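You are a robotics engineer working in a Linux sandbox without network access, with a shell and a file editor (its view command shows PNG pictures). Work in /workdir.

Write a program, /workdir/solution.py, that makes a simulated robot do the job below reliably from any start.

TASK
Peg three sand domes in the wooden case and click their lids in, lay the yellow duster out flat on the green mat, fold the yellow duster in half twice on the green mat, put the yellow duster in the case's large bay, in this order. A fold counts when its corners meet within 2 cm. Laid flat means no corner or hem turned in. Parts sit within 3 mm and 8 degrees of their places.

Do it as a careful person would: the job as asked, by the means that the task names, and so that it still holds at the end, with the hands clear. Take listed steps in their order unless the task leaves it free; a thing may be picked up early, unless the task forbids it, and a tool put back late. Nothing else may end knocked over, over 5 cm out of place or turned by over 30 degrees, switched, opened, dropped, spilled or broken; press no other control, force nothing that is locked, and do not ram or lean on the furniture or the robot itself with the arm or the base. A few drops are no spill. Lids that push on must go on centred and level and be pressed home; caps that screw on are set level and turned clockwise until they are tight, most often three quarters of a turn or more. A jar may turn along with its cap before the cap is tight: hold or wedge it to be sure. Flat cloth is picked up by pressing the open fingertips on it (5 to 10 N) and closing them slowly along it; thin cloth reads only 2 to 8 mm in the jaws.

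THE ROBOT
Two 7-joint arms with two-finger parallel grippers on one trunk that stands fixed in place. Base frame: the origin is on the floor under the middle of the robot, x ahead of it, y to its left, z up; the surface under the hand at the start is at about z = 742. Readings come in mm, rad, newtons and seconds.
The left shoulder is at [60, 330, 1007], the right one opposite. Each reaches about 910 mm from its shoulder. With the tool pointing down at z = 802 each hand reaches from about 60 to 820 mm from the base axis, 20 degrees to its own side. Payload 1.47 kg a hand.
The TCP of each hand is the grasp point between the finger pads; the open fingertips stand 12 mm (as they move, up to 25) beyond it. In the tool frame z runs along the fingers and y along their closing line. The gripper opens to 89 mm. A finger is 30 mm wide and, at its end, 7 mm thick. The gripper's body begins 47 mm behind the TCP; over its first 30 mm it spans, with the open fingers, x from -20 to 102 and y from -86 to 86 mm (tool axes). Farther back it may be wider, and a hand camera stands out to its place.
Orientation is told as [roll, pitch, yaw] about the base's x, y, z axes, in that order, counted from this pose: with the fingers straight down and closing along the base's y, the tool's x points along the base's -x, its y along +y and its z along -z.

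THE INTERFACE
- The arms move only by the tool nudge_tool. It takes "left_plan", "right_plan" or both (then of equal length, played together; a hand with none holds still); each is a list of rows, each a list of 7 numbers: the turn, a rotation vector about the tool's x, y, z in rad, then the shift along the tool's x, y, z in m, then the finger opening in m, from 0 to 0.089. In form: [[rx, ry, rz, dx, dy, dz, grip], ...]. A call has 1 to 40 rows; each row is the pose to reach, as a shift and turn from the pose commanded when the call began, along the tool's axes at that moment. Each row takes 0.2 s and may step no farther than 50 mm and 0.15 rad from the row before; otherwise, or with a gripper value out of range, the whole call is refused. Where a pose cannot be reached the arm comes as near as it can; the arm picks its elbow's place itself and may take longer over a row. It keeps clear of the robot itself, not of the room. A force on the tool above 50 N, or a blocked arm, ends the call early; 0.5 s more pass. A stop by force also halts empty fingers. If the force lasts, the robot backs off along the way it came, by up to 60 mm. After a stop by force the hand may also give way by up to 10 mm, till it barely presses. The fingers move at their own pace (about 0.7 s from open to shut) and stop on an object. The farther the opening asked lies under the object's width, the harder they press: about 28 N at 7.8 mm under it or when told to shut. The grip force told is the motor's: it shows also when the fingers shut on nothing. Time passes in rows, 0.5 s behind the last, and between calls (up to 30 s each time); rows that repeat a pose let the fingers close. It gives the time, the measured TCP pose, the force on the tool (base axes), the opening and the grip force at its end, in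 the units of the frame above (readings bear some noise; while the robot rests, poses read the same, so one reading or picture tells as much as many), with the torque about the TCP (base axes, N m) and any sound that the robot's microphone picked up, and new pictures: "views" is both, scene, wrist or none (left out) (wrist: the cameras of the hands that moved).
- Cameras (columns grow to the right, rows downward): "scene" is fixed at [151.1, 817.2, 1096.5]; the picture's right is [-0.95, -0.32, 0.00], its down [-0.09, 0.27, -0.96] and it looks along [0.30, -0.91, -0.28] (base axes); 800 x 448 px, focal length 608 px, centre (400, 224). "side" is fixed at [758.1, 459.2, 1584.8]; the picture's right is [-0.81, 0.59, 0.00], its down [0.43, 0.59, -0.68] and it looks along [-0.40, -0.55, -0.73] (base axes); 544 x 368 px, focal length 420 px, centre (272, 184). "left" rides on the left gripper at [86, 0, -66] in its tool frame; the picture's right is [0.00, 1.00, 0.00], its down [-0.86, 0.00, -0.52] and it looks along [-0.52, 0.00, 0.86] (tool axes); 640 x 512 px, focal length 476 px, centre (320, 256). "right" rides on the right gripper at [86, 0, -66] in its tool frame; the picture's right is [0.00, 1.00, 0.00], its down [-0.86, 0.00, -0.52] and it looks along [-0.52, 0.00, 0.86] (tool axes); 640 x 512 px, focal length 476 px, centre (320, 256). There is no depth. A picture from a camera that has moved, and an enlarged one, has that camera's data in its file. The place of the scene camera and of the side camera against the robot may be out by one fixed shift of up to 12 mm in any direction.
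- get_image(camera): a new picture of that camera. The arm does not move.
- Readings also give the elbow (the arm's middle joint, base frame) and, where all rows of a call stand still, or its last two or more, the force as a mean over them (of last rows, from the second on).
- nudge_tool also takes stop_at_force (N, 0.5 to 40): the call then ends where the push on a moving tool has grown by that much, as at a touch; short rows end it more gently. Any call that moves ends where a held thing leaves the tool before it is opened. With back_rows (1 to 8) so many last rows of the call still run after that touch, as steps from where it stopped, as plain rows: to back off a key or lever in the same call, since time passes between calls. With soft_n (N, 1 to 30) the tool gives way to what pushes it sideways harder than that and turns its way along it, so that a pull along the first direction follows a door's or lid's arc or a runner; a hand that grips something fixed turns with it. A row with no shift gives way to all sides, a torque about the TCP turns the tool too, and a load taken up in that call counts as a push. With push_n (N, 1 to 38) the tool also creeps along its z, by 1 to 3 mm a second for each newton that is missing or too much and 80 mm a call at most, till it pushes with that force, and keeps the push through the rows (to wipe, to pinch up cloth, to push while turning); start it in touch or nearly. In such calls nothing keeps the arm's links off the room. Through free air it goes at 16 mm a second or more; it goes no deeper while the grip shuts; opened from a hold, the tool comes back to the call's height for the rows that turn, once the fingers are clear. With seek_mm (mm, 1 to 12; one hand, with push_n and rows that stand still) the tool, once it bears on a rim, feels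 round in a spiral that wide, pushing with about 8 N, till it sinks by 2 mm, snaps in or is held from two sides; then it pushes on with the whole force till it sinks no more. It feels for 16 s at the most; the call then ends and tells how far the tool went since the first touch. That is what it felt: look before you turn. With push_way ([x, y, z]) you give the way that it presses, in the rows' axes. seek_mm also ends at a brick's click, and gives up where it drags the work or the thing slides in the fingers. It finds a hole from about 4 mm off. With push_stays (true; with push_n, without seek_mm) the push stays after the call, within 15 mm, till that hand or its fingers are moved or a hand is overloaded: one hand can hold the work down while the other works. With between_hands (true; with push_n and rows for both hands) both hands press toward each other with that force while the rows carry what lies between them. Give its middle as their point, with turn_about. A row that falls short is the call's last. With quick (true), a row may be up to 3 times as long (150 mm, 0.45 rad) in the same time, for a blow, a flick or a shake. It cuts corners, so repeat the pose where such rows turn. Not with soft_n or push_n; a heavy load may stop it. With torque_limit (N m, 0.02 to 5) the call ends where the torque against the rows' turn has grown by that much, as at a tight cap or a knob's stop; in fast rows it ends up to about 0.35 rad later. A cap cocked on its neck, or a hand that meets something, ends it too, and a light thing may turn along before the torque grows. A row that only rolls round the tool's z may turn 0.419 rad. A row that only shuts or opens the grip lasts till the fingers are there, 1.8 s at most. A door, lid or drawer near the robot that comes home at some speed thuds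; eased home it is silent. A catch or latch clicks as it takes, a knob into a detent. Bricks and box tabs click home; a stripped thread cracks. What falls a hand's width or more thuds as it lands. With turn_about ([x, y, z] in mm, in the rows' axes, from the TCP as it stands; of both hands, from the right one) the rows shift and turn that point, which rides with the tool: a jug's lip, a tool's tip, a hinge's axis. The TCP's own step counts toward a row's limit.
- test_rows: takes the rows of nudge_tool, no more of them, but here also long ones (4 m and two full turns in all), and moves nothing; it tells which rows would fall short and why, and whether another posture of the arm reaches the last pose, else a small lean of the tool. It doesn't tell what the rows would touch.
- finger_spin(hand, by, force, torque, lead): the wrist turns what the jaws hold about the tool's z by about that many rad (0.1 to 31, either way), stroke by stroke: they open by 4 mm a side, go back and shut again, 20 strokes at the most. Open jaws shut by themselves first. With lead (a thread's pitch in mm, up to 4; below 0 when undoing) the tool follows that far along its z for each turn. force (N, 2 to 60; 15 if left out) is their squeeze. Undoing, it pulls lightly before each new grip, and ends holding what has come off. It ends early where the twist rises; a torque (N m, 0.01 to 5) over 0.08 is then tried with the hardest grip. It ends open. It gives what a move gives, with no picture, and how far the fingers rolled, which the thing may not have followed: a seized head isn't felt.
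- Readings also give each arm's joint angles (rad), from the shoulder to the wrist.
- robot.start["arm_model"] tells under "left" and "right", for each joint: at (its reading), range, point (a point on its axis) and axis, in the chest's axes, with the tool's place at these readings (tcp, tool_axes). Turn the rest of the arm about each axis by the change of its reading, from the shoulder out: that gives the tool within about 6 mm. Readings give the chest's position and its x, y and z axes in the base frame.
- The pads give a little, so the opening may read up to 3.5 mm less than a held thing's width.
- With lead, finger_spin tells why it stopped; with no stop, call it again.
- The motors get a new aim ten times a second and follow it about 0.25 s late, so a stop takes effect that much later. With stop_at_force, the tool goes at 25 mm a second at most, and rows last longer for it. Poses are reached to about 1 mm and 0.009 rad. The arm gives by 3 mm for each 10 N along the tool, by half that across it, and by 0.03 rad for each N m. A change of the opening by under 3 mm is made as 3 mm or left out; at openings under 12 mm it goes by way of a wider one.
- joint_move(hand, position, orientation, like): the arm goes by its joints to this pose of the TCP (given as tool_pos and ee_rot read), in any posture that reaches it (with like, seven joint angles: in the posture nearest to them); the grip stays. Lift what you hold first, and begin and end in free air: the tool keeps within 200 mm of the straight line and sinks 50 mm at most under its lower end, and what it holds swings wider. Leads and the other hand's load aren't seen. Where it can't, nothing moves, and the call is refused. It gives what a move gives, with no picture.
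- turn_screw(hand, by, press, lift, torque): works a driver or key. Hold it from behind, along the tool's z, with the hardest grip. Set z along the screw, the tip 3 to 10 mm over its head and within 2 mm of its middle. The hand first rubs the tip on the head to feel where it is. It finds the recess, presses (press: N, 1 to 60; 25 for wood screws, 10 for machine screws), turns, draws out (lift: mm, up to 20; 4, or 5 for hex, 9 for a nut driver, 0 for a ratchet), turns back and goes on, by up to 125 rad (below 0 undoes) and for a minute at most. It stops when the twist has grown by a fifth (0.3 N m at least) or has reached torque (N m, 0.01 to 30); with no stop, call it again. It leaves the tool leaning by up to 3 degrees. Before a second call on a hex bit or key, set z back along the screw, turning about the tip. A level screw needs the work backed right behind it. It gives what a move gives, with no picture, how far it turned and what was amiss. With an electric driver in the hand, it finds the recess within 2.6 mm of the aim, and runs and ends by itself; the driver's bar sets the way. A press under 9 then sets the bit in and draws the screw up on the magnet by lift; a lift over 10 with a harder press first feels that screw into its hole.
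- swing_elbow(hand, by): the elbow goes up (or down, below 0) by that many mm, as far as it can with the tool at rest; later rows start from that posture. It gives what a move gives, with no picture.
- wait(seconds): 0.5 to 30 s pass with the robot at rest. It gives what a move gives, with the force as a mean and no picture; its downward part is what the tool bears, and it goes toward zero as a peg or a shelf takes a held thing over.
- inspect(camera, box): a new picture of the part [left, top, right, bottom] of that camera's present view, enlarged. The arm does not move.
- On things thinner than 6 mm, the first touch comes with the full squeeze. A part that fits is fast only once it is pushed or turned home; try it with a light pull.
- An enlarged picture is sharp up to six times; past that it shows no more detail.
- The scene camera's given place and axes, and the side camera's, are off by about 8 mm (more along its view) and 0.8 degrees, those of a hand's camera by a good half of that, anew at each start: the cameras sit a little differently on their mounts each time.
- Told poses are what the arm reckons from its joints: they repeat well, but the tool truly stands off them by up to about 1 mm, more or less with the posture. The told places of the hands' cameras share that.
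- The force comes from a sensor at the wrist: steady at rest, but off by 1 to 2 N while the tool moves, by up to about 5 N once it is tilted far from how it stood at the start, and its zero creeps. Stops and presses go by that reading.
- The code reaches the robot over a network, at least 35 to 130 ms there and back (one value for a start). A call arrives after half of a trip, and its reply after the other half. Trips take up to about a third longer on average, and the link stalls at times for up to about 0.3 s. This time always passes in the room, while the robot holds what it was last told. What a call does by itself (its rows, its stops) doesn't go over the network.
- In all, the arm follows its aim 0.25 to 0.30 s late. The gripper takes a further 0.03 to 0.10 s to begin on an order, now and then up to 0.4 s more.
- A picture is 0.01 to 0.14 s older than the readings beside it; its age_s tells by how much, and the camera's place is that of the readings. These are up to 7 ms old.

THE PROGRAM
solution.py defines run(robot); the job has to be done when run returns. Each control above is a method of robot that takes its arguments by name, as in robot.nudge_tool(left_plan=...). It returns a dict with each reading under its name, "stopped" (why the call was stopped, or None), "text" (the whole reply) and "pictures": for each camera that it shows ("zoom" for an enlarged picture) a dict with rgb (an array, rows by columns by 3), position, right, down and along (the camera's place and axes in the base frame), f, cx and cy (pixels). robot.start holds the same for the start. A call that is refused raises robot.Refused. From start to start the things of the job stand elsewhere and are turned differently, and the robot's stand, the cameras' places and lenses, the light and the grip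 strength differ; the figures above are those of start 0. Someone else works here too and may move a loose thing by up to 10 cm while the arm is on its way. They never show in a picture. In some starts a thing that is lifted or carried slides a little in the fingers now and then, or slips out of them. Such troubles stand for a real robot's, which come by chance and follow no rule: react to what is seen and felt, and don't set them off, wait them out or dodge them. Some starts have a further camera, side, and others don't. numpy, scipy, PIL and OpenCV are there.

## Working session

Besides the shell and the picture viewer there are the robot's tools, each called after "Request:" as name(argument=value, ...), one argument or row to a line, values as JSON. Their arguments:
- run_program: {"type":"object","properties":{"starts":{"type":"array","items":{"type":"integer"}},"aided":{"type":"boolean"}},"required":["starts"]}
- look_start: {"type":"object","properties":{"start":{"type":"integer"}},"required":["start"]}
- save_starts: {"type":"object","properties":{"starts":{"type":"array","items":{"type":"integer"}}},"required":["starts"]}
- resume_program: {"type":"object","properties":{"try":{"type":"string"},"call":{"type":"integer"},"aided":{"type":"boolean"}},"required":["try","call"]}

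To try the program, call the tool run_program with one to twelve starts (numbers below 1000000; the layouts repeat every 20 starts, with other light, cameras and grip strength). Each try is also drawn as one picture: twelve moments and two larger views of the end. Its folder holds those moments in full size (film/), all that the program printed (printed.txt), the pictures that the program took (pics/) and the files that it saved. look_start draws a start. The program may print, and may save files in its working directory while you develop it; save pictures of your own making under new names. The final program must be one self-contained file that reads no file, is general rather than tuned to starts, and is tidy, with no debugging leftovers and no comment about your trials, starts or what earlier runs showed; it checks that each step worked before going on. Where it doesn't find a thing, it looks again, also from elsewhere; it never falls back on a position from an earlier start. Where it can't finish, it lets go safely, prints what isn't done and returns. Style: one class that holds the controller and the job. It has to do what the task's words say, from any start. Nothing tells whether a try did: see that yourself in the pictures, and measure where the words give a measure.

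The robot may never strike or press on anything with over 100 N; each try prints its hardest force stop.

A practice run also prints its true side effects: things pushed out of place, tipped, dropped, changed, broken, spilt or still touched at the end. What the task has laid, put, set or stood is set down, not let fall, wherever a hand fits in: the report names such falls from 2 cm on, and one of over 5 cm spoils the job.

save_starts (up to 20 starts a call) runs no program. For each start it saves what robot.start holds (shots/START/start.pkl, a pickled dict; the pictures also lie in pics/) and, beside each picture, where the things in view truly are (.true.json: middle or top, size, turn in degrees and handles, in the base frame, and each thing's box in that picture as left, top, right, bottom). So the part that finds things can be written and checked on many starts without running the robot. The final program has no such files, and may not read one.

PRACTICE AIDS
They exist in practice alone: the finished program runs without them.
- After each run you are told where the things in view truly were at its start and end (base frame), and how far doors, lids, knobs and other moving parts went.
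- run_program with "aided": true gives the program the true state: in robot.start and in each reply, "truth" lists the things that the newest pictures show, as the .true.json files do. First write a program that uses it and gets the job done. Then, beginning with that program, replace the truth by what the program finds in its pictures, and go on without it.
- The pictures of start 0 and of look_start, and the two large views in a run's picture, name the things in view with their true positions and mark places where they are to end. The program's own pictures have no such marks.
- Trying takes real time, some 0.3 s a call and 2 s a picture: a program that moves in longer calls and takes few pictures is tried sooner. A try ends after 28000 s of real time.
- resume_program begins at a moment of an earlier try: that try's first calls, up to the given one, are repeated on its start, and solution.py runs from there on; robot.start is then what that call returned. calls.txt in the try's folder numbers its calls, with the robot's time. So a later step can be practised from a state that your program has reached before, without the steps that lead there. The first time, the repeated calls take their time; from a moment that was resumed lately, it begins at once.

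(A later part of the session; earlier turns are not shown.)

```bash
cd /workdir && cat src/a_head.py src/a_solid.py src/b_job.py src/b_motion.py
```

```text
"""Pegs three domes in the case, clicks their lids in, then flattens, folds and stows the duster.

Lengths are in mm and angles in rad, in the base frame. A hand's attitude is (yaw, lean x, lean y):
the fingers point from straight down towards (lean x, lean y) by that vector's length.
"""
import itertools
import json, time  #dbg
from types import SimpleNamespace

import cv2
import numpy as np
from PIL import Image  #dbg
from scipy.optimize import least_squares
from scipy.spatial.transform import Rotation

HANDS = ('left', 'right')
TABLE = 742.0
DOWN = np.diag([-1.0, 1.0, -1.0])
UP = np.array([0.0, 0.0, 1.0])
CAMERA, CAMERA_TILT = np.array([86.0, 0.0, -66.0]), 0.544
FINGERTIP = np.array([0.0, 0.0, 25.0])
UPPER_ARM, FOREARM = 297.7, 351.2
# Balls that enclose a hand (tool axes), and the radii of those along its arm from the wrist back.
HAND_BALLS = np.array([[0, 0, 5, 22], [0, 0, -60, 48], [80, 0, -70, 34], [0, 0, -125, 48], [0, 0, -190, 50],
                       [0, 0, -247, 62]], float)
RADII = np.r_[HAND_BALLS[:, 3], 75, 60, 65, 90, 65]
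HAND_EDGES = np.array([[102, 28, -47], [102, -28, -47], [104, 0, -80], [-20, 62, -47], [-20, -62, -47],
                       [20, 62, -47], [20, -62, -47], [-45, 0, -95]], float)
# Points on a finger: across it, outward from its pad, and back from its tip.
FINGER = np.array([(x, y, z) for x in np.linspace(-14.5, 14.5, 7) for y, z in (
    (0, 0), (3.5, 0), (7, 0), (7, 4), (7, 8), (7, 12), (12, 17), (12, 21), (20, 26), (20, 34), (20, 45),
    (0, 6), (0, 12), (0, 18), (0, 24))])
LEANS = np.array([v for v in itertools.product(np.arange(-20, 21) * 0.05, repeat=2) if np.hypot(*v) < 1.03])

GRID = 50.0
CASE_HALF, BOARD_HALF = np.array([152.0, 115.0]), np.array([100.0, 55.0])
CASE_FLOOR, CASE_TOP, BOARD_TOP, PEG_TOP = TABLE + 6, TABLE + 24, TABLE + 8, TABLE + 13.3
BAY_OFFSET, BAY_HALF, PEG_OFFSET, PEG_BAY_HALF = 37.0, 109.0, -112.2, 33.8
PEG_ROW = (-68.5, 0.0, 68.5)


class Trouble(Exception):
    """A step did not go as planned."""


def unit(v):
    v = np.asarray(v, float)
    return v / np.maximum(np.linalg.norm(v, axis=-1, keepdims=True), 1e-9)


def norm(v):
    return np.linalg.norm(v, axis=-1)


def wrap(angle, period=2 * np.pi):
    return (angle + period / 2) % period - period / 2


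def heading(angle):
    return np.array([np.cos(angle), np.sin(angle)])


def bearing(v):
    return np.arctan2(v[..., 1], v[..., 0])


def perp(v):
    return np.array([-v[1], v[0]])


def cross(a, b):
    return a[..., 0] * b[..., 1] - a[..., 1] * b[..., 0]


def at(xy, z):
    return np.array([xy[0], xy[1], z], float)


def local(xy, pose):
    """Places in the axes of a pose (x, y, angle) on the table."""
    ahead = heading(pose[2])
    return (np.asarray(xy)[..., :2] - pose[:2]) @ np.stack([ahead, perp(ahead)], 1)


def placed(xy, pose):
    ahead = heading(pose[2])
    return pose[:2] + np.asarray(xy) @ np.stack([ahead, perp(ahead)])


def outside(*beyond):
    """The distance from a block, given how far a point lies beyond each pair of its faces; negative within."""
    beyond = np.stack(np.broadcast_arrays(*beyond), -1)
    return norm(np.maximum(beyond, 0)) + np.minimum(beyond.max(-1), 0)


def tip_length(opening):
    """How far the fingertips stand beyond the TCP."""
    return FINGERTIP[2] - 13 * (opening / 89) ** 2.5


def finger_points(opening):
    return np.concatenate([FINGER * [1, side, -1] + [0, side * opening / 2, tip_length(opening)] for side in (1, -1)])


def axes_of(attitude):
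    """The tool's axes (columns) for one attitude or an array of them."""
    o = np.asarray(attitude, float)
    zero = np.zeros_like(o[..., 0])
    lean = Rotation.from_rotvec(np.stack([o[..., 2], -o[..., 1], zero], -1))
    return (lean * Rotation.from_rotvec(np.stack([zero, zero, o[..., 0]], -1))).as_matrix() @ DOWN


def attitude_of(axes, yaw_near):
    lean = unit(axes[:2, 2]) * np.arccos(np.clip(-axes[2, 2], -1, 1))
    upright = Rotation.from_rotvec([-lean[1], lean[0], 0]).as_matrix() @ axes
    return np.array([yaw_near + wrap(bearing(-upright[:2, 0]) - yaw_near), *lean])


def angle_between(axes_a, axes_b):
    return Rotation.from_matrix(axes_a.T @ axes_b).magnitude()


def project(pic, points):
    d = np.asarray(points, float) - pic['position']
    depth = np.maximum(d @ pic['along'], 1e-3)
    return np.stack([pic['cx'] + pic['f'] * (d @ pic['right']) / depth,
                     pic['cy'] + pic['f'] * (d @ pic['down']) / depth], -1)


def rays(pic, pixels):
    uv = np.asarray(pixels, float)
    return pic['along'] + ((uv[..., :1] - pic['cx']) * pic['right'] + (uv[..., 1:] - pic['cy']) * pic['down']) / pic['f']


def on_plane(pic, pixels, z):
    d = rays(pic, pixels)
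    return pic['position'] + d * (z - pic['position'][2]) / d[..., 2:]


def sphere_points(count):
    k = np.arange(count) + 0.5
    z = 1 - 2 * k / count
    return np.c_[np.sqrt(1 - z * z)[:, None] * heading(2.39996 * k).T, z]


def turned(kind, parts, rings, step, **handling):
    """A turned thing: convex parts as (radius, height) from its middle, its creases, and the spacing of the points
    that stand for its edges. For handling: its width in the jaws, their opening round it, how far below its middle
    the fingertips may go (best first), and the height of its middle once it is in its place."""
    return SimpleNamespace(kind=kind, parts=[np.array(p, float) for p in parts], rings=rings, step=step, outlines={},
                           radius=max(r for p in parts for r, _ in p), foot=-parts[0][0][1], **handling)


LID = turned('lid', [[(5.6, -6.75), (5.6, -0.25)], [(7.3, -0.25), (7.3, 0.3)], [(6.1, 0.3), (6.1, 1.6), (5.7, 2.4), (4.2, 3.1)]],
             [(5.6, -6.75), (7.3, -0.25), (7.3, 0.3), (6.1, 0.3)], 0.8,
             width=14.4, opening=22, depths=(2.8,), seat=CASE_FLOOR + 36.3)
DOME = turned('dome', [[(22.6, -18), (22.4, -17), (20.5, -13.5)],
                       [(20.5, -13.5), (20.5, -3), (20.3, 1), (19.6, 5), (18.3, 9), (15.8, 13), (12.2, 16), (9, 18)]],
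              [(8.3, 18), (6.35, 18)], 1.8, width=40.8, opening=52, depths=(9, 7, 5), seat=CASE_FLOOR + 18)
PEG = turned('peg', [[(12.2, -7), (12.2, -0.6), (11.6, 0)]], [(11.6, 0)], 1.5)
AXES = sphere_points(360)
LID_HANDLE = 6.4


class Job:
    """The controller of both arms and the job that it does."""

    def __init__(self, robot):
        self.robot = robot
        self.reply = robot.start
        model = self.reply['arm_model']
        self.shoulder = {h: np.add(self.reply['chest position'], model[h]['point'][0]) for h in HANDS}
        self.sense = {h: np.sign(model[h]['axis'][0][2]) for h in HANDS}
        self.place, self.attitude, self.grip = {}, {}, {}
        for h in HANDS:
            self.sync(h, rewind=True)
            self.grip[h] = 0.0 if self.read(h, 'finger_force') > 3 else min(89.0, float(self.read(h, 'width')))
        self.wall = self.shoulder['right'][1] - 160
        self.mounts, self.lenses = {h: np.zeros(6) for h in HANDS}, {}
        self.mat, self.near_x, self.case, self.board = None, None, None, None
        self.free, self.loose, self.mistaken, self.held = None, {}, [], None
        self.pegged, self.lidded = [None] * 3, [None] * 3
        self.random = np.random.default_rng(0)
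        self.side = 320.0
        self.truth, self.shots, self.t0, self.mode = robot.start.get('truth'), 0, time.time(), {}  #dbg

    # ------------------------------------------------------------------ the arms' geometry

    def read(self, hand, name):
        return np.array(self.reply[f'{hand}_{name}'], float)

    def easy_yaw(self, hand, place):
        """The yaw that leaves the last joint in the middle of its range."""
        return bearing(np.asarray(place)[:2] - self.shoulder[hand][:2]) - np.pi

    def arm(self, hand, places, attitudes):
        """Where the arm lies for an array of tool poses, with its elbow up."""
        shoulder, axes = self.shoulder[hand], axes_of(attitudes)
        z = axes[..., 2]
        hand_balls = places[:, None] + HAND_BALLS[:, :3] @ axes.transpose(0, 2, 1)
        flange = hand_balls[:, -1]
        offset = unit((flange - shoulder) * [1, 1, 0])
        for _ in range(3):
            offset = unit(offset - z * (offset * z).sum(1, keepdims=True))
            wrist = flange - 76 * offset
            span, out = norm(wrist - shoulder), unit((wrist - shoulder) * [1, 1, 0])
            rise = np.arcsin((wrist - shoulder)[:, 2] / span) + np.arccos(
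                np.clip((UPPER_ARM ** 2 + span ** 2 - FOREARM ** 2) / (2 * UPPER_ARM * span), -1, 1))
            elbow = shoulder + UPPER_ARM * (out * np.cos(rise)[:, None] + UP * np.sin(rise)[:, None])
            dip = np.arctan2((wrist - elbow)[:, 2], ((wrist - elbow) * out).sum(1)) - 0.222
            forearm = out * np.cos(dip)[:, None] + UP * np.sin(dip)[:, None]
            bend = np.arctan2((z * out).sum(1) * np.sin(dip) - z[:, 2] * np.cos(dip), (z * forearm).sum(1))
            offset = np.where(bend[:, None] > 0.15, forearm, out)
        offset = unit(flange - wrist)
        guess = bearing(places - shoulder) - np.pi - attitudes[:, 0]
        roll = guess + wrap(np.arctan2(-(offset * axes[..., 1]).sum(1), (offset * axes[..., 0]).sum(1)) - guess)
        links = [wrist, (2 * wrist + elbow) / 3, (wrist + 2 * elbow) / 3, elbow, (elbow + shoulder) / 2]
        return SimpleNamespace(axes=axes, balls=np.concatenate([hand_balls, np.stack(links, 1)], 1), wrist=wrist,
                               elbow=elbow, out=out, span=span, bend=bend, roll=roll)

    def wall_shortfall(self, hand, arm):
        """By how much the arm comes too near the wall beside the table."""
        ahead = ((arm.elbow - self.shoulder[hand]) * arm.out).sum(1)
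        swung = self.shoulder[hand][1] + 0.6 * np.minimum(ahead - 52, 0) + 52 * arm.out[:, 1]
        nearest = np.min([(arm.balls[:, :6, 1] - RADII[:6]).min(1) - 25, arm.wrist[:, 1] - 152,
                          np.minimum(arm.elbow[:, 1], swung) - 152], 0)
        return np.maximum(self.wall - nearest, 0)

    def misfit(self, hand, places, attitudes, nearest=190):
        """Zero for tool poses that the arm reaches clear of the room, with its wrist no nearer than that to its
        shoulder; else about the mm that it lacks."""
        arm = self.arm(hand, places, attitudes)
        edges = places[:, None] + HAND_EDGES @ arm.axes.transpose(0, 2, 1)
        lacks = [arm.span - 625, nearest - arm.span, 100 * (0.25 - arm.bend), 100 * (abs(arm.roll) - 2.8),
                 (self.ground(edges, 15) + 8 - edges[..., 2]).max(1),
                 (self.ground(arm.balls[:, 3:7], 40) + 8 + RADII[3:7] - arm.balls[:, 3:7, 2]).max(1)]
        return np.maximum(lacks, 0).sum(0) + self.wall_shortfall(hand, arm)

    def ground(self, xy, margin):
        """The height of what stands at these places: the mat, the case's rim or its domes."""
        if self.case is None:
            return np.full(xy.shape[:-1], TABLE)
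        xy = local(xy, self.case)
        inside = (abs(xy) < CASE_HALF + margin).all(-1)
        domes = (abs(xy - [PEG_OFFSET, 0]) < np.array([21, 91]) + margin).all(-1)
        return np.where(domes, 792.0, np.where(inside, CASE_TOP, TABLE))

    def best_pose(self, hand, tip, yaw, lean=(0, 0), leans=LEANS, flat=True):
        """The pose that fits and leans most nearly as asked, with the fingertips (flat: their lowest edge) at tip."""
        for options in (np.array([lean], float), leans):
            attitudes = np.c_[np.full(len(options), yaw), options]
            axes = axes_of(attitudes)
            places = tip - axes @ FINGERTIP + flat * UP * (15 * abs(axes[:, 2, :1]) + 5 * abs(axes[:, 2, 1:2]))
            lack = self.misfit(hand, places, attitudes)
            cost = norm(options - lean) + 0.1 * lack
            k = np.argmin(cost)
            if lack[k] == 0:
                break
        return SimpleNamespace(place=places[k], attitude=attitudes[k], lack=lack[k], cost=cost[k])

    def arms_gap(self, left, right):
        a, b = (self.arm(h, p.place[None], p.attitude[None]).balls[0] for h, p in zip(HANDS, (left, right)))
        return (norm(a[:, None] - b) - RADII[:, None] - RADII).min()

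    # ------------------------------------------------------------------ motion

    def sync(self, hand, rewind=False):
        """Takes the measured pose for the commanded one; with rewind, the yaw's whole turns come from the joints."""
        self.place[hand] = self.read(hand, 'tool_pos')
        if rewind:
            yaw = self.easy_yaw(hand, self.place[hand]) - self.sense[hand] * self.read(hand, 'joint angles')[6]
        else:
            yaw = self.attitude[hand][0]
        self.attitude[hand] = attitude_of(self.tool_axes(hand), yaw)

    def tool_axes(self, hand):
        return Rotation.from_euler('xyz', self.read(hand, 'ee_rot')).as_matrix() @ DOWN

    def fingertip(self, hand):
        return self.place[hand] + axes_of(self.attitude[hand]) @ FINGERTIP

    def play(self, ways, step=45.0, hold=0, **options):
        """Takes the hands through their waypoints (place, attitude, opening; None keeps a value) together."""
        turn = 0.13
        if options.get('quick'):
            step, turn = 90.0, 0.33
        now = {h: (self.place[h], self.attitude[h], self.grip[h]) for h in ways}
        poses = {h: [] for h in ways}
        for points in zip(*ways.values()):
            goal = {h: [old if new is None else np.array(new, float) for old, new in zip(now[h], point)]
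                    for h, point in zip(ways, points)}
            rows = max(1, *(int(np.ceil(max(norm(goal[h][0] - now[h][0]) / step,
                                            1.08 * norm(goal[h][1] - now[h][1]) / turn))) for h in ways))
            for h, s in itertools.product(ways, np.arange(1, rows + 1) / rows):
                poses[h].append((now[h][0] + s * (goal[h][0] - now[h][0]), now[h][1] + s * (goal[h][1] - now[h][1]),
                                 float(goal[h][2])))
            now = goal
        for h in ways:
            poses[h] += poses[h][-1:] * hold
        for first in range(0, max(map(len, poses.values())), 40):
            self.nudge({h: poses[h][first:first + 40] for h in ways}, options)
            if self.reply['stopped']:
                if 'stop_at_force' in options:
                    return
                raise Trouble(self.reply['stopped'])

    def nudge(self, poses, options):
        plans = {}
        for h, rows in poses.items():
            back = axes_of(self.attitude[h]).T
            plans[h + '_plan'] = [[*map(float, Rotation.from_matrix(back @ axes_of(o)).as_rotvec()),
                                   *map(float, back @ (p - self.place[h]) / 1000), g / 1000] for p, o, g in rows]
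        self.reply = self.robot.nudge_tool(**plans, **options)
        self.watch()  #dbg
        worst = 0
        for h, rows in poses.items():
            self.place[h], self.attitude[h], self.grip[h] = rows[-1]
            off = norm(self.place[h] - self.read(h, 'tool_pos'))
            turned = angle_between(axes_of(self.attitude[h]), self.tool_axes(h))
            felt = self.reply['stopped'] or 'push_n' in options
            if felt or off > 1.5 or turned > 0.02:
                self.offs = off  #dbg
                if not felt and (off > 6 or turned > 0.03): self.log('short', h, round(off, 1), round(turned, 3), self.notes())  #dbg
                self.sync(h)
            worst = max(worst, 0 if felt else off + 100 * turned)
        if worst > 30:
            raise Trouble('a hand fell short of its aim')

    def shift(self, hands, by, grip=None, **options):
        self.play({h: [(self.place[h] + by, None, grip)] for h in hands}, **options)

    def free_pose(self, hand, place, attitude):
        """The pose, or one near it that fits: leant about the fingertips, and moved off the wall if need be."""
        pose = self.best_pose(hand, place + axes_of(attitude) @ FINGERTIP, attitude[0], attitude[1:], flat=False)
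        aside = self.wall_shortfall(hand, self.arm(hand, pose.place[None], pose.attitude[None]))[0]
        return pose.place + [aside, aside, 0], pose.attitude

    def travel(self, goals, height=0.0):
        """Brings hands to (place, attitude, opening) through free air, no lower than height on the way."""
        ways = {}
        for h, (place, attitude, grip) in goals.items():
            start, end = (at(p, max(p[2], height)) for p in (self.place[h], place))
            ways[h] = [(*self.free_pose(h, start + s * (end - start), self.attitude[h] + s * (attitude - self.attitude[h])),
                        grip if s else None) for s in np.linspace(0, 1, 5)] + [(place, attitude, grip)]
        if all(place[2] >= height for place, _, _ in goals.values()):
            ways = {h: way[:-2] + way[-1:] for h, way in ways.items()}
        if all(self.place[h][2] >= height for h in goals):
            ways = {h: way[1:] for h, way in ways.items()}
        self.play(ways, quick=True, hold=1)

    def posture(self, hand, place, attitude):
        """Goes to a pose by the joints, ending with the elbow up and the shoulder half turned."""
        arm = self.arm(hand, place[None], attitude[None])
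        way, sense = bearing(arm.out[0]), self.sense[hand]
        first = 0.5 * way + 0.1 if hand == 'right' else way
        like = [sense * first, 0.0, sense * (way - first), 2.0, 0.0, 1.2, sense * arm.roll[0]]
        angles = Rotation.from_matrix(axes_of(attitude) @ DOWN).as_euler('xyz')
        self.reply = self.robot.joint_move(hand=hand, position=place.tolist(), orientation=angles.tolist(),
                                           like=[float(q) for q in like])
        self.watch()  #dbg
        self.sync(hand, rewind=True)
        if self.reply['stopped']:
            raise Trouble(self.reply['stopped'])

    def tidy_arm(self, hand):
        """Brings an elbow that has strayed sideways or down back up."""
        place, attitude = self.place[hand], self.attitude[hand]
        strayed = norm(self.read(hand, 'elbow') - self.arm(hand, place[None], attitude[None]).elbow[0])
        if strayed > 90 or abs(self.read(hand, 'joint angles')[0]) > 1.2:
            self.posture(hand, place, attitude)

    def view_pose(self, hand, aim, distance, yaw, tilt=0.0):
        """The pose that fits and has the camera look at aim from that far, as nearly as it can from straight above
        (or tilted by so much, with the tool more upright)."""
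        lean = (tilt - CAMERA_TILT) * heading(yaw)
        attitudes = np.c_[np.full(len(LEANS) + 1, yaw), np.r_[[lean], LEANS]]
        axes = axes_of(attitudes)
        places = aim - axes @ (CAMERA + distance * np.array([-np.sin(CAMERA_TILT), 0, np.cos(CAMERA_TILT)]))
        k = np.argmin(norm(attitudes[:, 1:] - lean) + 0.1 * self.misfit(hand, places, attitudes))
        return places[k], attitudes[k]
```

```bash
cd /workdir && cat src/d_1parts.py
```

```text
    # ------------------------------------------------------------------ domes and lids: taking them up

    def clearance(self, points):
        """How far points lie from the mat, the board, and the case with its pegs and pegged domes."""
        z, (x, y) = points[..., 2], np.moveaxis(local(points, self.case), -1, 0)
        bays = np.minimum(*(outside(abs(x - middle) - half, abs(y) - BAY_HALF, CASE_FLOOR - z)
                            for middle, half in ((BAY_OFFSET, BAY_HALF), (PEG_OFFSET, PEG_BAY_HALF))))
        gaps = [z - TABLE, np.maximum(outside(abs(x) - CASE_HALF[0], abs(y) - CASE_HALF[1], z - CASE_TOP), -bays)]
        for row, pegged in zip(PEG_ROW, self.pegged):
            radius, top = (21, DOME.seat + DOME.foot) if pegged else (PEG.radius, PEG_TOP)
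            gaps.append(outside(np.hypot(x - PEG_OFFSET, y - row) - radius, z - top))
        if self.board is not None:
            gaps.append(outside(*np.moveaxis(abs(local(points, self.board)) - BOARD_HALF, -1, 0), z - BOARD_TOP))
        return np.min(gaps, 0)

    def crowding(self, points, but):
        """How far points lie from the loose things, all but the one at this place."""
        gaps = [np.full(points.shape[:-1], 99.0)]
        for solid in (DOME, LID):
            gaps += [norm(points - p) - 1.3 * solid.radius for p in self.loose[solid.kind] if norm(p - but) > solid.radius + 8]
        return np.min(gaps, 0)

    def look_at(self, aim, tilt):
        """Takes the left camera to where it sees a thing from above, or that much aslant, with nothing in the way."""
        easy, options = self.easy_yaw('left', aim), []
        for yaw in easy + np.arange(-6, 7) * 0.42:
            place, attitude = self.view_pose('left', aim, 170 if tilt else 220, yaw, tilt)
            eye = unit(place + axes_of(attitude) @ CAMERA - aim)
            sight = aim + np.linspace(12, 60, 13)[:, None] * eye
            room = min(self.clearance(sight).min(), self.crowding(sight, aim).min(), LID.radius + 3)
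            options.append((0.5 * abs(yaw - easy) + 0.5 * abs(yaw - self.attitude['left'][0]) + 12 * abs(np.arccos(eye[2]) - tilt)
                            - room + self.misfit('left', place[None], attitude[None])[0], place, attitude))
        self.travel({'left': (*min(options, key=lambda option: option[0])[1:], 89)}, 830)

    def examine(self, solid, guess):
        """The pose of a dome or lid near guess, from a look from above and one aslant; None if there is none."""
        reach = 0.5 * solid.radius + 8
        self.look_at(guess, 0)
        wide = self.picture('left', solid.kind + 'wide')
        self.case = self.refine_box(wide, CASE_HALF, CASE_TOP, self.case)
        if self.board is not None:
            self.board = self.refine_box(wide, BOARD_HALF, BOARD_TOP, self.board)
        pics = [self.zoom('left', guess, 1.2 * solid.radius + reach, solid.kind + 'top')]
        part = self.fit(solid, pics, guess, reach)
        self.tell('top', part)  #dbg
        if part.match < 0.3:
            return None
        guess = on_plane(pics[0], project(pics[0], part.centre), guess[2])
        self.look_at(guess, CAMERA_TILT)
        pics.append(self.zoom('left', guess, 1.2 * solid.radius + 9, solid.kind + 'side'))
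        part = self.fit(solid, pics, guess, 7)
        self.tell('both', part)  #dbg
        return part if part.match > 0.42 else None

    def plan_grasp(self, part):
        """How the fingers can close on a part: along its axis if it stands, else from straight above, and then best
        across its axis, with the part at the pads' corner over which the hand will tip to stand it up."""
        solid, stands = part.solid, part.tilt < 0.5
        lean = -unit(part.axis[:2]) * part.tilt * stands
        easy = self.easy_yaw('left', part.centre)
        shape = np.r_[finger_points(solid.opening), finger_points(solid.width)]
        for pitch in (0, 0.1, -0.1, 0.2, -0.2, 0.3, -0.3, 0.45):
            yaws, offsets, depths = np.array(list(itertools.product(
                easy + wrap(self.case[2] - easy, np.pi / 32) + np.arange(-27, 28) * np.pi / 32,
                np.linspace(-1, 1, 9) * (9.0 if solid is LID else 4), solid.depths if stands else (5.6, 4.9, 4.2, 3.5)))).T
            attitudes = np.c_[yaws, lean + pitch * heading(yaws).T]
            axes = axes_of(attitudes)
            places = part.centre - offsets[:, None] * axes[..., 0] + (depths - tip_length(solid.width))[:, None] * axes[..., 2]
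            cost = 0.15 * abs(yaws - easy) + 0.9 * (depths.max() - depths)
            if stands:
                cost += 0.1 * abs(offsets)
            else:
                askew = abs(wrap(yaws + np.pi - bearing(part.axis)))
                cost += np.minimum(3 * askew + 0.6 * (offsets - offsets.min()), 4 + 0.1 * abs(offsets))
            reached = np.flatnonzero(self.misfit('left', places, attitudes, 145) == 0)
            points = places[reached, None] + shape @ axes[reached].transpose(0, 2, 1)
            gaps = self.clearance(points).min(1)
            cost = cost[reached] + 0.6 * np.maximum(3.5 - gaps, 0) + 0.3 * np.maximum(8 - self.crowding(points, part.centre).min(1), 0)
            if (gaps > 0.9).any():
                k = reached[np.argmin(cost + 100 * (gaps <= 0.9))]
                self.log('grasp yaw %.2f pitch %.2f off %.1f depth %.1f gap %.1f cost %.1f' % (yaws[k], pitch, offsets[k], depths[k], gaps[reached == k][0], cost[reached == k][0]))  #dbg
                return SimpleNamespace(place=places[k], attitude=attitudes[k])
            if len(reached) > 0.6 * len(yaws):
                break
        return None

    def make_room(self, part):
        """Pushes the board a little away from a part that lies too close to it for the fingers."""
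        if self.board is None or self.clearance(part.centre + UP * 4) > 25:
            raise Trouble(f'the fingers do not fit round a {part.solid.kind}')
        beside = local(part.centre, self.board)
        across = np.argmax(abs(beside) - BOARD_HALF)
        out, along = np.eye(2)[across] * np.sign(beside[across]), np.eye(2)[1 - across]
        easy = self.easy_yaw('left', part.centre)
        attitude = np.array([easy + wrap(self.board[2] + bearing(along) - easy, np.pi), 0, 0])
        for share in sorted(np.linspace(-0.8, 0.8, 17), key=abs):
            start, end = (at(placed(BOARD_HALF * (out + share * along) + out * off, self.board), TABLE + 2.5) + FINGERTIP
                          for off in (10, -4))
            points = start + finger_points(0) @ axes_of(attitude).T
            if (min(self.clearance(points).min(), self.crowding(points, part.centre).min(), norm(points - part.centre).min() - 11) > 1.5
                    and self.misfit('left', start[None], attitude[None], 145)[0] < 10):
                self.travel({'left': (start + UP * 35, attitude, 0)}, 830)
                if not self.feel(start, 5):
                    self.feel(end, 12)
                    self.shift(['left'], 3 * unit(start - end))
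                self.shift(['left'], UP * 60)
                return
        raise Trouble(f'there is no room beside a {part.solid.kind}')

    def feel(self, place, force):
        """Moves the left hand slowly to a place; tells whether it met something on the way."""
        self.play({'left': [(place, None, None)]}, step=5, stop_at_force=force)
        return bool(self.reply['stopped'])

    def take(self, part, grasp):
        solid, axes = part.solid, axes_of(grasp.attitude)
        back = -axes[:, 2]
        self.travel({'left': (grasp.place + back * (2 * solid.foot + 18), grasp.attitude, solid.opening)}, 830)
        if self.feel(grasp.place, 6) and norm(self.place['left'] - grasp.place) > 2:
            raise Trouble(f'the fingers met something beside a {solid.kind}')
        self.play({'left': [(None, None, solid.width + 3), (None, None, solid.width - 1), (None, None, solid.width - 8)]}, hold=2)
        self.say('gripped', ['left'])  #dbg
        if self.read('left', 'width') < solid.width - 5 or self.read('left', 'finger_force') < 4:
            raise Trouble(f'the fingers missed a {solid.kind}')
        offset = (part.centre - self.read('left', 'tool_pos')) @ axes * [1, 0, 1]
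        self.held = SimpleNamespace(solid=solid, offset=offset, axis=part.axis @ axes)
        self.play({'left': [(self.place['left'] + back * 12, None, None)]}, step=6)
        self.play({'left': [(at(self.place['left'], 835 + solid.foot), None, None)]}, step=25)

    def holding_pose(self, centre, yaw):
        """The tool's pose that has the held part upright at centre."""
        axes = axes_of([yaw, 0, 0])
        axis = axes @ self.held.axis
        axes = Rotation.from_rotvec(unit(np.cross(axis, UP)) * np.arccos(np.clip(axis[2], -1, 1))).as_matrix() @ axes
        return centre - axes @ self.held.offset, attitude_of(axes, yaw)

    def set_down(self):
        """Sets the held part on bare mat, as nearly upright as the hand can tip it."""
        held, here = self.held, self.place['left']
        free = self.free[(self.free[:, 0] > self.mat[0] + 120) & (self.free[:, 1] > self.case[1])]
        spot = free[norm(free - here).argmin()] if len(free) else at(here, TABLE)
        easy = self.easy_yaw('left', spot)
        yaws, tips = np.array(list(itertools.product(easy + np.arange(-13, 14) * 0.2, np.arange(-3, 23) * 0.05))).T
        attitudes = np.c_[yaws, -tips[:, None] * heading(yaws).T]
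        axes = axes_of(attitudes)
        rise = (axes @ held.axis)[:, 2]
        radii, heights = np.concatenate(held.solid.parts).T
        under = (np.outer(np.sqrt(1 - np.minimum(rise ** 2, 1)), radii) - np.outer(rise, heights)).max(1)
        fingers = -((finger_points(held.solid.width) - held.offset) @ axes.transpose(0, 2, 1))[..., 2].min(1)
        places = spot + UP * np.maximum(under, fingers)[:, None] - axes @ held.offset
        k = np.argmin(np.arccos(np.clip(rise, -1, 1)) + 0.2 * np.maximum(fingers - under, 0) + 0.03 * abs(yaws - easy)
                      + self.misfit('left', places, attitudes))
        self.log('set down at', np.round(spot), 'yaw %.2f tip %.2f tilt %.2f drop %.1f' % (yaws[k], tips[k], np.arccos(rise[k]), fingers[k] - under[k]))  #dbg
        middle, level = places[k] + axes[k] @ held.offset + UP * 14, attitudes[k] * [1, 0, 0]
        self.carry(middle + UP * 10 - axes_of(level) @ held.offset, level)
        self.play({'left': [(middle - axes_of(o) @ held.offset, o, None) for o in np.linspace(level, attitudes[k], 4)[1:]]}, hold=1)
        self.feel(places[k], 3)
        self.drop_hold()

    def carry(self, place, attitude):
        """Takes the held part to a pose, gently and over all that stands on the table."""
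        start = self.place['left']
        height = max(start[2], place[2], 835 + self.held.solid.foot)
        self.play({'left': [(at(start, height), None, None), (at(place, height), attitude, None), (place, None, None)]}, step=35, hold=1)

    def drop_hold(self, spare=8.0):
        """Opens the fingers a little round the held part and draws them off it."""
        solid, self.held = self.held.solid, None
        self.play({'left': [(None, None, solid.width + w) for w in (-2, 2, spare)]}, hold=2)
        self.shift(['left'], UP * (2 * solid.foot + 8), step=10)
        self.shift(['left'], UP * 35)

    # ------------------------------------------------------------------ domes and lids: putting them in

    def aim_at(self, target, place, gap):
        """Holds the part upright at a gap over a target, and looks at both until they are in line.
        Gives the place of the target's top."""
        held, easy = self.held, self.easy_yaw('left', place)
        yaw = easy + wrap(self.case[2] - easy, np.pi)
        for look in range(4):
            top = place + UP * target.parts[-1][-1, 1]
            pose = self.holding_pose(top + UP * (gap + held.solid.foot), yaw)
            if not look:
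                self.carry(*pose)
            elif norm(pose[0] - self.place['left']) < 2.5 and norm(pose[1] - self.attitude['left']) < 0.06:
                self.play({'left': [(pose[0] - UP * (gap - 9), pose[1], None)]}, step=18)
                return top
            else:
                self.play({'left': [(*pose, None)]}, hold=1)
            here, axes = self.read('left', 'tool_pos'), self.tool_axes('left')
            centre, axis = here + axes @ held.offset, axes @ held.axis
            pics = [self.zoom('left', centre, 1.2 * held.solid.radius + 5, held.solid.kind + 'held')]
            part = self.refine(held.solid, pics, centre, axis, 0.7, 0.1)
            slid = self.fit(held.solid, pics, centre, 6, 0.7, axis)
            self.tell('held %s' % np.round((part.centre - here) @ axes - held.offset, 1), part); self.tell('slid', slid)  #dbg
            part = slid if slid.score > 1.15 * part.score + 3 else part
            seen = self.fit_upright(target, [self.zoom('left', place, 1.2 * target.radius + 9, target.kind + 'aim')], place, 7)
            self.tell('target %s' % np.round(seen.centre - place, 1), seen)  #dbg
            if part.match < 0.25 or seen.match < 0.28:
                raise Trouble(f'the {held.solid.kind} or its place is not where it should be')
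            held.offset, held.axis, place = (part.centre - here) @ axes, part.axis @ axes, at(seen.centre, place[2])
        raise Trouble(f'the {held.solid.kind} does not come in line')

    def foot_from(self, top):
        """Where the middle of the held part's foot is, from that place."""
        held = self.held
        return self.read('left', 'tool_pos') + self.tool_axes('left') @ (held.offset - held.axis * held.solid.foot) - top

    def insert(self, target, place, gap, depth, enough):
        """Lowers the held part onto or into a target, by that depth if it will go, and at least far enough."""
        for attempt in range(3):
            top = self.aim_at(target, place, gap)
            for height in (4, 2.5, 2.5, 2.5, 2.5):
                self.shift(['left'], UP * height - self.foot_from(top), step=4, hold=1)
                self.log('  line', np.round(self.foot_from(top), 2))  #dbg
                if height < 3 and norm(self.foot_from(top)[:2]) < 0.25:
                    break
            self.feel(self.place['left'] - UP * (self.foot_from(top)[2] + depth), 6)
            self.say('in %s' % np.round(self.foot_from(top), 1), ['left'])  #dbg
            if attempt and -self.foot_from(top)[2] < enough:
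                still = [(self.place['left'], self.attitude['left'], self.grip['left'])] * 3
                self.nudge({'left': still}, dict(push_n=9, seek_mm=3))
                self.say('sought %s' % np.round(self.foot_from(top), 1), ['left'])  #dbg
            if -self.foot_from(top)[2] > enough:
                return
            self.shift(['left'], UP * 15, step=8)
            place = at(top, place[2])
        raise Trouble(f'a {self.held.solid.kind} does not go in')

    def peg_dome(self, k):
        self.insert(PEG, self.peg(k), 55, PEG_TOP - CASE_FLOOR + 2, 3.5)
        self.shift(['left'], 0, push_n=12, hold=4)
        self.shift(['left'], 0, push_n=2, hold=3)
        self.drop_hold(7)
        seat, pics = at(self.peg(k), DOME.seat), []
        for tilt in (CAMERA_TILT, 0):
            self.look_at(seat + UP * DOME.foot, tilt)
            pics.append(self.zoom('left', seat, 38, 'domeseat'))
        dome = self.fit(DOME, pics, seat, 6, 0.5)
        self.tell('seat %s' % np.round(dome.centre - seat, 1), dome)  #dbg
        if dome.match > 0.3 and dome.tilt < 0.08 and norm(dome.centre[:2] - seat[:2]) < 8 and abs(dome.centre[2] - seat[2]) < 2:
            self.pegged[k] = True

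    def lid_in_collar(self, k):
        """The place of the lid in this peg's dome, once home; None if the collar shows empty."""
        seat = at(self.peg(k), DOME.seat)
        self.look_at(seat + UP * DOME.foot, 0)
        pic = self.zoom('left', seat, 34, 'lidseat')
        collar = at(self.fit_upright(DOME, [pic], seat, 7).centre, LID.seat)
        rings = collar + np.c_[heading(np.arange(24) * np.pi / 12).T, np.zeros(24)] * np.array([3.5, 7.2, 11.5])[:, None, None]
        inside, rim, around = cv2.remap(pic['rgb'][..., 1], project(pic, rings).astype(np.float32), None, cv2.INTER_LINEAR)
        self.log('collar', np.round(collar, 1), np.percentile(inside, 30), np.median(rim), around.max())  #dbg
        return collar if np.percentile(inside, 30) > 0.65 * np.median(rim) > around.max() else None

    def click_lid(self, k):
        """Sets the held lid in the collar, presses it home with the shut fingertips, and feels that it is down."""
        self.insert(DOME, at(self.peg(k), DOME.seat), 26, 3.2, 1.5)
        self.drop_hold()
        for force in (15, 25):
            lid = self.lid_in_collar(k)
            if lid is None or self.lidded[k]:
                break
            handle, easy = lid + UP * LID_HANDLE + FINGERTIP, self.easy_yaw('left', lid)
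            self.travel({'left': (handle + UP * 25, np.array([easy, 0, 0]), 0)})
            self.shift(['left'], -UP * 17, step=10, hold=1)
            self.feel(handle - UP * 2, 2)
            self.say('on handle %.1f' % (self.read('left', 'tool_pos')[2] - handle[2]), ['left'])  #dbg
            self.shift(['left'], 0, push_n=force, hold=8)
            self.say('pressed %.1f' % (self.read('left', 'tool_pos')[2] - handle[2]), ['left'])  #dbg
            self.lidded[k] = bool(abs(self.read('left', 'tool_pos')[2] - handle[2]) < 2)
            self.shift(['left'], UP * 30, step=15)
        if lid is None:
            self.lidded[k] = None

    def next_part(self, solid):
        """Examines the likely places, those that misled before last, until a dome or lid shows."""
        for guess in sorted(self.loose[solid.kind], key=lambda p: sum(norm(p - q) < 8 for q in self.mistaken))[:5]:
            part = self.examine(solid, guess)
            if part:
                return part
            self.mistaken.append(guess)
        return None

    def fit_parts(self, solid, done, put_in):
        """Brings a dome or a lid to each peg where it is not yet done."""
        unseen = 0
        for _ in range(self.mode['parts']):
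            if None not in done or unseen > 4:
                break
            try:
                self.look_over(unseen)
                part = self.next_part(solid)
                if part is None:
                    unseen += 1
                    continue
                grasp = self.plan_grasp(part)
                if grasp is None:
                    self.make_room(part)
                    continue
                self.take(part, grasp)
                if part.tilt < 0.5:
                    put_in(done.index(None))
                else:
                    self.set_down()
            except Trouble as trouble:
                self.log('TROUBLE', trouble)  #dbg
                self.recover()
        return all(done)

    def recover(self):
        """Frees the left hand: it backs off, and sets down what it still holds."""
        if self.held and self.read('left', 'width') < self.held.solid.width - 5:
            self.held = None
        if not self.held:
            self.shift(['left'], 0, grip=min(self.read('left', 'width') + 6, 89), hold=1)
        self.lift(['left'], max(850 - self.place['left'][2], 5))
        if self.held:
            self.set_down()
```

```bash
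cd /workdir && cat src/c_vision.py src/c_fit.py
```

```text
    # ------------------------------------------------------------------ pictures

    def picture(self, hand, name=None, box=None):
        """A picture of a hand's camera, or an enlarged part of it, with the camera's true place."""
        if box is None:
            reply = self.robot.get_image(camera=hand)
            self.truth = reply.get('truth', self.truth)  #dbg
            told = reply['pictures'][hand]
        else:
            told = self.robot.inspect(camera=hand, box=box)['pictures']['zoom']
        pic = {k: np.array(told[k], float) for k in ('position', 'right', 'down', 'along', 'f')}
        pic.update(rgb=np.asarray(told['rgb']), cx=told['cx'] - 0.5, cy=told['cy'] - 0.5, hand=hand)
        if box is None:
            self.lenses[hand] = pic['f'], pic['cx'], pic['cy'], *pic['rgb'].shape[1::-1]
        pic = self.mounted(pic, self.mounts[hand])
        if name: self.keep(pic, name + '_' + hand)  #dbg
        return pic

    def zoom(self, hand, aim, half, name=None):
        """An enlarged picture of all that lies within half of aim."""
        f, cx, cy, width, height = self.lenses[hand]
        x, y, z = (aim - self.read(hand, 'tool_pos')) @ self.tool_axes(hand) - CAMERA
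        down, along = -x * np.cos(CAMERA_TILT) - z * np.sin(CAMERA_TILT), z * np.cos(CAMERA_TILT) - x * np.sin(CAMERA_TILT)
        size = np.minimum(np.array([1.25, 1]) * half * f / along, [width / 2, height / 2])
        middle = np.clip([cx + f * y / along, cy + f * down / along], size, [width, height] - size)
        return self.picture(hand, name, [int(v) for v in (*(middle - size), *(middle + size))])

    @staticmethod
    def mounted(pic, error):
        """The picture with its camera shifted (mm) and turned (mrad) along the camera's own axes."""
        axes = np.stack([pic['right'], pic['down'], pic['along']], 1)
        right, down, along = (axes @ Rotation.from_rotvec(error[3:] / 1000).as_matrix()).T
        return dict(pic, position=pic['position'] + axes @ error[:3], right=right, down=down, along=along)

    @staticmethod
    def tints(pic, blur=1.0):
        """How much redder and bluer than the mat each pixel is, and its log brightness against the mat's."""
        log = np.log(cv2.GaussianBlur(pic['rgb'].astype(np.float32), (0, 0), blur) + 3)
        red, blue = log[..., 0] - log[..., 1], log[..., 2] - log[..., 1]
        lit = log[..., 1] > np.log(35)
        mat = lit & (red < np.percentile(red[lit], 4) + 0.12)
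        return red - np.median(red[mat]), blue - np.median(blue[mat]), log[..., 1] - np.median(log[..., 1][mat])

    def duster_mask(self, pic):
        red, blue, _ = self.tints(pic)
        yellow = ((blue < -0.33) & (red > 0.25) & (red < 0.62 - 0.08 * blue)).astype(np.uint8)
        count, labels = cv2.connectedComponents(cv2.morphologyEx(yellow, cv2.MORPH_OPEN, np.ones((6, 6), np.uint8)))
        deep = np.bincount(labels[(blue < -0.65) & (labels > 0)], minlength=count)
        if deep.max() < 300:
            return None
        mask = (labels == deep.argmax()).astype(np.uint8)
        rim = yellow | ((blue < -0.08) & (red > 0.42) & (red < 0.6))
        for _ in range(7):
            mask = cv2.dilate(mask, np.ones((3, 3), np.uint8)) & rim
        return cv2.morphologyEx(mask, cv2.MORPH_CLOSE, np.ones((3, 3), np.uint8))

    def duster_shape(self, pic, z=TABLE + 2):
        """The duster's outline seen from above, in steps of 2 mm anticlockwise, with its tips."""
        mask = self.duster_mask(pic)
        if mask is None:
            return None
        pixels = max(cv2.findContours(mask, cv2.RETR_EXTERNAL, cv2.CHAIN_APPROX_NONE)[0], key=cv2.contourArea)[:, 0]
        points = on_plane(pic, pixels, z)[:, :2]
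        points = sum(np.roll(points, k, 0) for k in (-1, 0, 1)) / 3
        area = cv2.contourArea(points.astype(np.float32), True)
        ring = np.r_[points, points[:1]][::1 if area > 0 else -1]
        run = np.r_[0, np.cumsum(norm(np.diff(ring, axis=0)))]
        line = np.stack([np.interp(np.arange(0, run[-1] - 1, 2.0), run, ring[:, k]) for k in (0, 1)], 1)
        cut = ~self.in_view(pic, pixels)
        return SimpleNamespace(line=line, area=abs(area), centre=line.mean(0), tips=self.tips(line),
                               cut=points[cut].mean(0) if cut.sum() > 3 else None)

    @staticmethod
    def in_view(pic, pixels):
        """Which pixels of a hand camera lie clear of the picture's border and of the open fingers."""
        height, width = pic['rgb'].shape[:2]
        u, v = pixels[..., 0], pixels[..., 1]
        x, y = abs(u - pic['cx']) / pic['f'], (v - pic['cy']) / pic['f']
        return (u > 1) & (v > 1) & (u < width - 2) & (v < height - 2) & ~((y > 0.225) & (x > np.maximum(0.46 - 0.35 * (y - 0.225), 0.39)))

    @staticmethod
    def tips(line):
        """The outline's sharp bends, each with its two straight edges and how well it passes for a real corner."""
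        count = len(line)
        before, after = np.roll(line, 14, 0) - line, np.roll(line, -14, 0) - line
        angles = np.arctan2(cross(after, before), (before * after).sum(1)) % (2 * np.pi)
        least = np.min([np.roll(angles, k) for k in range(-8, 9)], 0)
        found = []
        for i in np.flatnonzero((angles < 2.4) & (angles <= least)):
            edges = []
            for way in (1, -1):
                points = line[(i + way * np.arange(3, min(170, count // 2))) % count]
                n = 8
                while n < len(points) and abs(cross(points[:n] - points[0], unit(points[n] - points[0]))).max() < 2.5 + 0.02 * n:
                    n += 1
                near = points[:max(8, min(n - 4, 35))]
                along = np.linalg.svd(near - near.mean(0))[2][0]
                edges.append(SimpleNamespace(through=near.mean(0), length=2.0 * n + 4, points=points,
                                             along=along * np.sign(along @ (near[-1] - near[0]))))
            a, b = edges
            angle = np.arctan2(cross(a.along, b.along), a.along @ b.along) % (2 * np.pi)
            corner = line[i]
            if abs(angle - np.pi / 2) < 0.7:
                corner = a.through + a.along * cross(b.through - a.through, b.along) / cross(a.along, b.along)
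            blunt = norm(line - corner).min()
            real = (np.exp(-((angle - np.pi / 2) / 0.22) ** 2 - (max(blunt - 3, 0) / 4) ** 2)
                    * min(1, min(a.length, b.length) / 60))
            found.append(SimpleNamespace(index=i, point=line[i], corner=corner, angle=angles[i], edges=edges, real=real,
                                         blunt=blunt, inward=unit(unit(before[i]) + unit(after[i]))))
        return found

    def square_of(self, shape):
        """The four-sided figure that the outline follows: its corners, and how far the outline leaves it."""
        corners = cv2.boxPoints(cv2.minAreaRect(shape.line.astype(np.float32))).astype(float)
        corners = corners[::1 if cross(corners[1] - corners[0], corners[2] - corners[1]) > 0 else -1]
        for _ in range(2):
            along = unit(np.roll(corners, -1, 0) - corners)
            inside = cross(along, shape.line[:, None] - corners)
            sides = []
            for k in range(4):
                points = shape.line[abs(inside).argmin(1) == k]
                if len(points) < 20:
                    return None
                x = cv2.fitLine(points.astype(np.float32), cv2.DIST_HUBER, 0, 0.01, 0.01)[:, 0].astype(float)
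                sides.append((x[2:], x[:2]))
            if any(abs(cross(sides[k - 1][1], sides[k][1])) < 0.5 for k in range(4)):
                return None
            corners = np.array([p + u * cross(q - p, v) / cross(u, v) for (p, u), (q, v) in zip(sides, np.roll(sides, 1, 0))])
        inside = cross(unit(np.roll(corners, -1, 0) - corners), shape.line[:, None] - corners)
        return SimpleNamespace(corners=corners, centre=corners.mean(0), sides=norm(np.roll(corners, -1, 0) - corners),
                               wavy=abs(inside).min(1).max(), blunt=norm(shape.line[:, None] - corners).min(0),
                               skew=abs(norm(corners[0] - corners[2]) - norm(corners[1] - corners[3])))


    # ------------------------------------------------------------------ fitting turned things to pictures

    @staticmethod
    def outline(solid, slant):
        """The edges of an upright solid that show from (sin slant, 0, cos slant): points and their tangents."""
        key = round(slant / 0.04)
        if key not in solid.outlines:
            eye = np.array([np.sin(key * 0.04), 0, np.cos(key * 0.04)])
            turn = np.linspace(0, 2 * np.pi, 181)
            out = np.outer(np.cos(turn), np.cross([0, 1, 0], eye)) + np.outer(np.sin(turn), [0, 1, 0])
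            loops = [np.c_[r * heading(turn).T, np.full(len(turn), z)] for r, z in solid.rings]
            for part in solid.parts:
                r, z = part[np.argmax(np.c_[norm(out[:, :2]), out[:, 2]] @ part.T, 1)].T
                loops.append(np.c_[r[:, None] * unit(out[:, :2]), z])
            points, tangents = [], []
            for loop in loops:
                run = np.r_[0, np.cumsum(norm(np.diff(loop, axis=0)))]
                marks = np.linspace(0, run[-1], int(run[-1] / solid.step), endpoint=False)
                here, ahead, behind = (np.stack([np.interp(marks + d, run, c, period=run[-1]) for c in loop.T], 1)
                                       for d in (0, 0.3, -0.3))
                fresh = np.all([norm(here[:, None] - p).min(1) > 0.55 * solid.step for p in points] + [marks >= 0], 0)
                points.append(here[fresh] if fresh.any() else here[:1])
                tangents.append((ahead - behind)[fresh] if fresh.any() else (ahead - behind)[:1])
            points, tangents = np.concatenate(points), unit(np.concatenate(tangents))
            ray = points[:, None] + np.linspace(0.3, 2.5 * solid.radius, 70)[:, None] * eye
            hidden = sum((norm(ray[..., :2]) < np.interp(ray[..., 2], p[:, 1], p[:, 0], 0, 0) - 0.1).any(1) for p in solid.parts)
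            solid.outlines[key] = points[hidden == 0], tangents[hidden == 0]
        return solid.outlines[key]

    def edges_of(self, solid, pic, centre, axis):
        """A solid's edges as offsets from its middle, their pixels, and their normals in the picture."""
        eye = unit(pic['position'] - centre)
        side = unit(np.cross(axis, eye + 1e-5))
        frame = np.stack([np.cross(side, axis), side, axis])
        points, tangents = (v @ frame for v in self.outline(solid, np.arccos(np.clip(eye @ axis, -1, 1))))
        pixels = project(pic, centre + points)
        return points, pixels, unit(project(pic, centre + points + 0.1 * tangents) - pixels) @ [[0, 1], [-1, 0]]

    def likely_poses(self, solid, pics, guess, reach, axes):
        """Tries the solid along all these axes and at every shift within reach; gives the best few (middle, axis)."""
        scores, sights = 0, []
        for pic in pics:
            cell = 0.4 * solid.step
            size, half = pic['f'] * cell / norm(guess - pic['position']), int(reach / cell)
            small = cv2.resize(np.sqrt(pic['rgb'].astype(np.float32)), None, None, 1 / size, 1 / size, cv2.INTER_AREA)
            dx, dy = (cv2.Sobel(small, -1, *d) / 8 for d in ((1, 0), (0, 1)))
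            slopes = np.stack([norm(dx * np.cos(a) + dy * np.sin(a)) for a in np.arange(8) * np.pi / 8])
            sharp = np.maximum(slopes - 0.7 * np.roll(slopes, 4, 0), 0)
            pad = half + int(1.5 * solid.radius / cell) + 3
            marks = np.pad(sharp / (sharp + 0.35) - 0.3, ((0, 0), (pad, pad), (pad, pad)))
            windows = np.lib.stride_tricks.sliding_window_view(marks, (2 * half + 1,) * 2, (1, 2))
            best, pixels = [], []
            for axis in axes:
                _, uv, normals = self.edges_of(solid, pic, guess, axis)
                u, v = np.clip(np.round((uv + 0.5) / size - 0.5).astype(int) + pad - half, 0, np.array(windows.shape[2:0:-1]) - 1).T
                votes = windows[np.round(bearing(normals) * 8 / np.pi).astype(int) % 8, v, u].sum(0)
                best.append(votes.max())
                pixels.append((np.array(np.unravel_index(votes.argmax(), votes.shape))[::-1] - half) * size)
            scores = scores + np.array(best)
            sights.append(unit(rays(pic, project(pic, guess) + np.array(pixels))))
        found = []
        for k in np.argsort(-scores):
            if len(found) < 5 and all(axes[k] @ axis < 0.96 for _, axis in found):
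                across = [np.eye(3) - np.outer(s[k], s[k]) for s in sights]
                centre = np.linalg.solve(sum(across) + 1e-3 * np.eye(3), sum(a @ p['position'] for a, p in zip(across, pics)) + 1e-3 * guess)
                found.append((centre, axes[k]))
        return found

    def refine(self, solid, pics, centre, axis, give=5.0, tilt_give=0.3):
        """Draws a solid's pose onto the pictures' edges, from a pose that is right within give (mm) and tilt_give.
        Each camera may stand a little off its told place."""
        first, first_axis, slips = centre, axis, np.zeros((len(pics), 3))
        for reach in solid.step * np.array([1.2, 1.0, 0.7, 0.5, 0.35, 0.25, 0.2, 0.2]):
            weights = 1 / np.r_[np.broadcast_to(give, 3), [tilt_give] * 3, [0.25] * slips.size]
            rows = [np.c_[np.diag(weights), weights * np.r_[first - centre, np.cross(axis, first_axis), -slips.ravel()]],
                    np.r_[0, 0, 0, 100 * axis, np.zeros(slips.size + 1)][None]]
            matches = []
            for k, pic in enumerate(pics):
                points, pixels, normals = self.edges_of(solid, pic, centre + slips[k], axis)
                scale = pic['f'] / ((centre - pic['position']) @ pic['along'])
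                off, weight = self.nearest_edges(pic, pixels, normals, reach * scale, max(1.0, 0.07 * scale))
                across = normals[:, :1] * pic['right'] + normals[:, 1:] * pic['down']
                across = across - pic['along'] * (across * rays(pic, pixels)).sum(1, keepdims=True)
                rows.append(np.c_[across, np.cross(points, across), np.kron(np.eye(len(pics))[k], across), off / scale]
                            * np.sqrt(weight)[:, None] / (2 * reach))
                matches.append(weight)
            rows = np.concatenate(rows)
            move = np.linalg.lstsq(rows[:, :-1], rows[:, -1], rcond=None)[0]
            centre, axis, slips = centre + move[:3], Rotation.from_rotvec(move[3:6]).apply(axis), slips + move[6:].reshape(-1, 3)
        return SimpleNamespace(solid=solid, centre=centre, axis=axis, tilt=np.arccos(np.clip(axis[2], -1, 1)), slips=slips,
                               match=min(m.mean() for m in matches), score=sum((m - 0.25).sum() for m in matches))

    @staticmethod
    def nearest_edges(pic, pixels, normals, reach, gap):
        """How far along its normal each pixel's nearest edge lies, and how much (0 to 1) that edge is to be trusted."""
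        if 'soft' not in pic:
            pic['soft'] = cv2.GaussianBlur(np.sqrt(pic['rgb'].astype(np.float32)), (0, 0), 1.0)
        steps = np.linspace(-2, 2, 33) * reach
        ahead, behind = (cv2.remap(pic['soft'], (pixels[:, None] + normals[:, None] * (steps[:, None] + d)).astype(np.float32),
                                   None, cv2.INTER_LINEAR, borderMode=cv2.BORDER_REPLICATE) for d in (gap, -gap))
        jump = norm(ahead - behind)
        peak = (jump[:, 1:-1] >= np.maximum(jump[:, :-2], jump[:, 2:])) * jump[:, 1:-1]
        merit = peak ** 2 / (peak ** 2 + 0.6 ** 2) * np.exp(-(steps[1:-1] / reach) ** 2)
        return steps[1 + merit.argmax(1)], merit.max(1)

    def fit(self, solid, pics, guess, reach, tilt=np.pi, about=UP):
        """The pose of a solid that lies within reach of guess and within tilt of an axis, and how well it matches."""
        poses = self.likely_poses(solid, pics, guess, reach, np.r_[[about], AXES[AXES @ about > np.cos(tilt)]])
        return max((self.refine(solid, pics, *pose) for pose in poses), key=lambda f: f.score)

    def fit_upright(self, solid, pics, guess, reach):
        """The place of a solid that is known to stand upright at the height of guess."""
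        centre = self.likely_poses(solid, pics, guess, reach, UP[None])[0][0]
        centre = on_plane(pics[0], project(pics[0], centre), guess[2])
        return self.refine(solid, pics, centre, UP, (3, 3, 0.05), 0.005)
```

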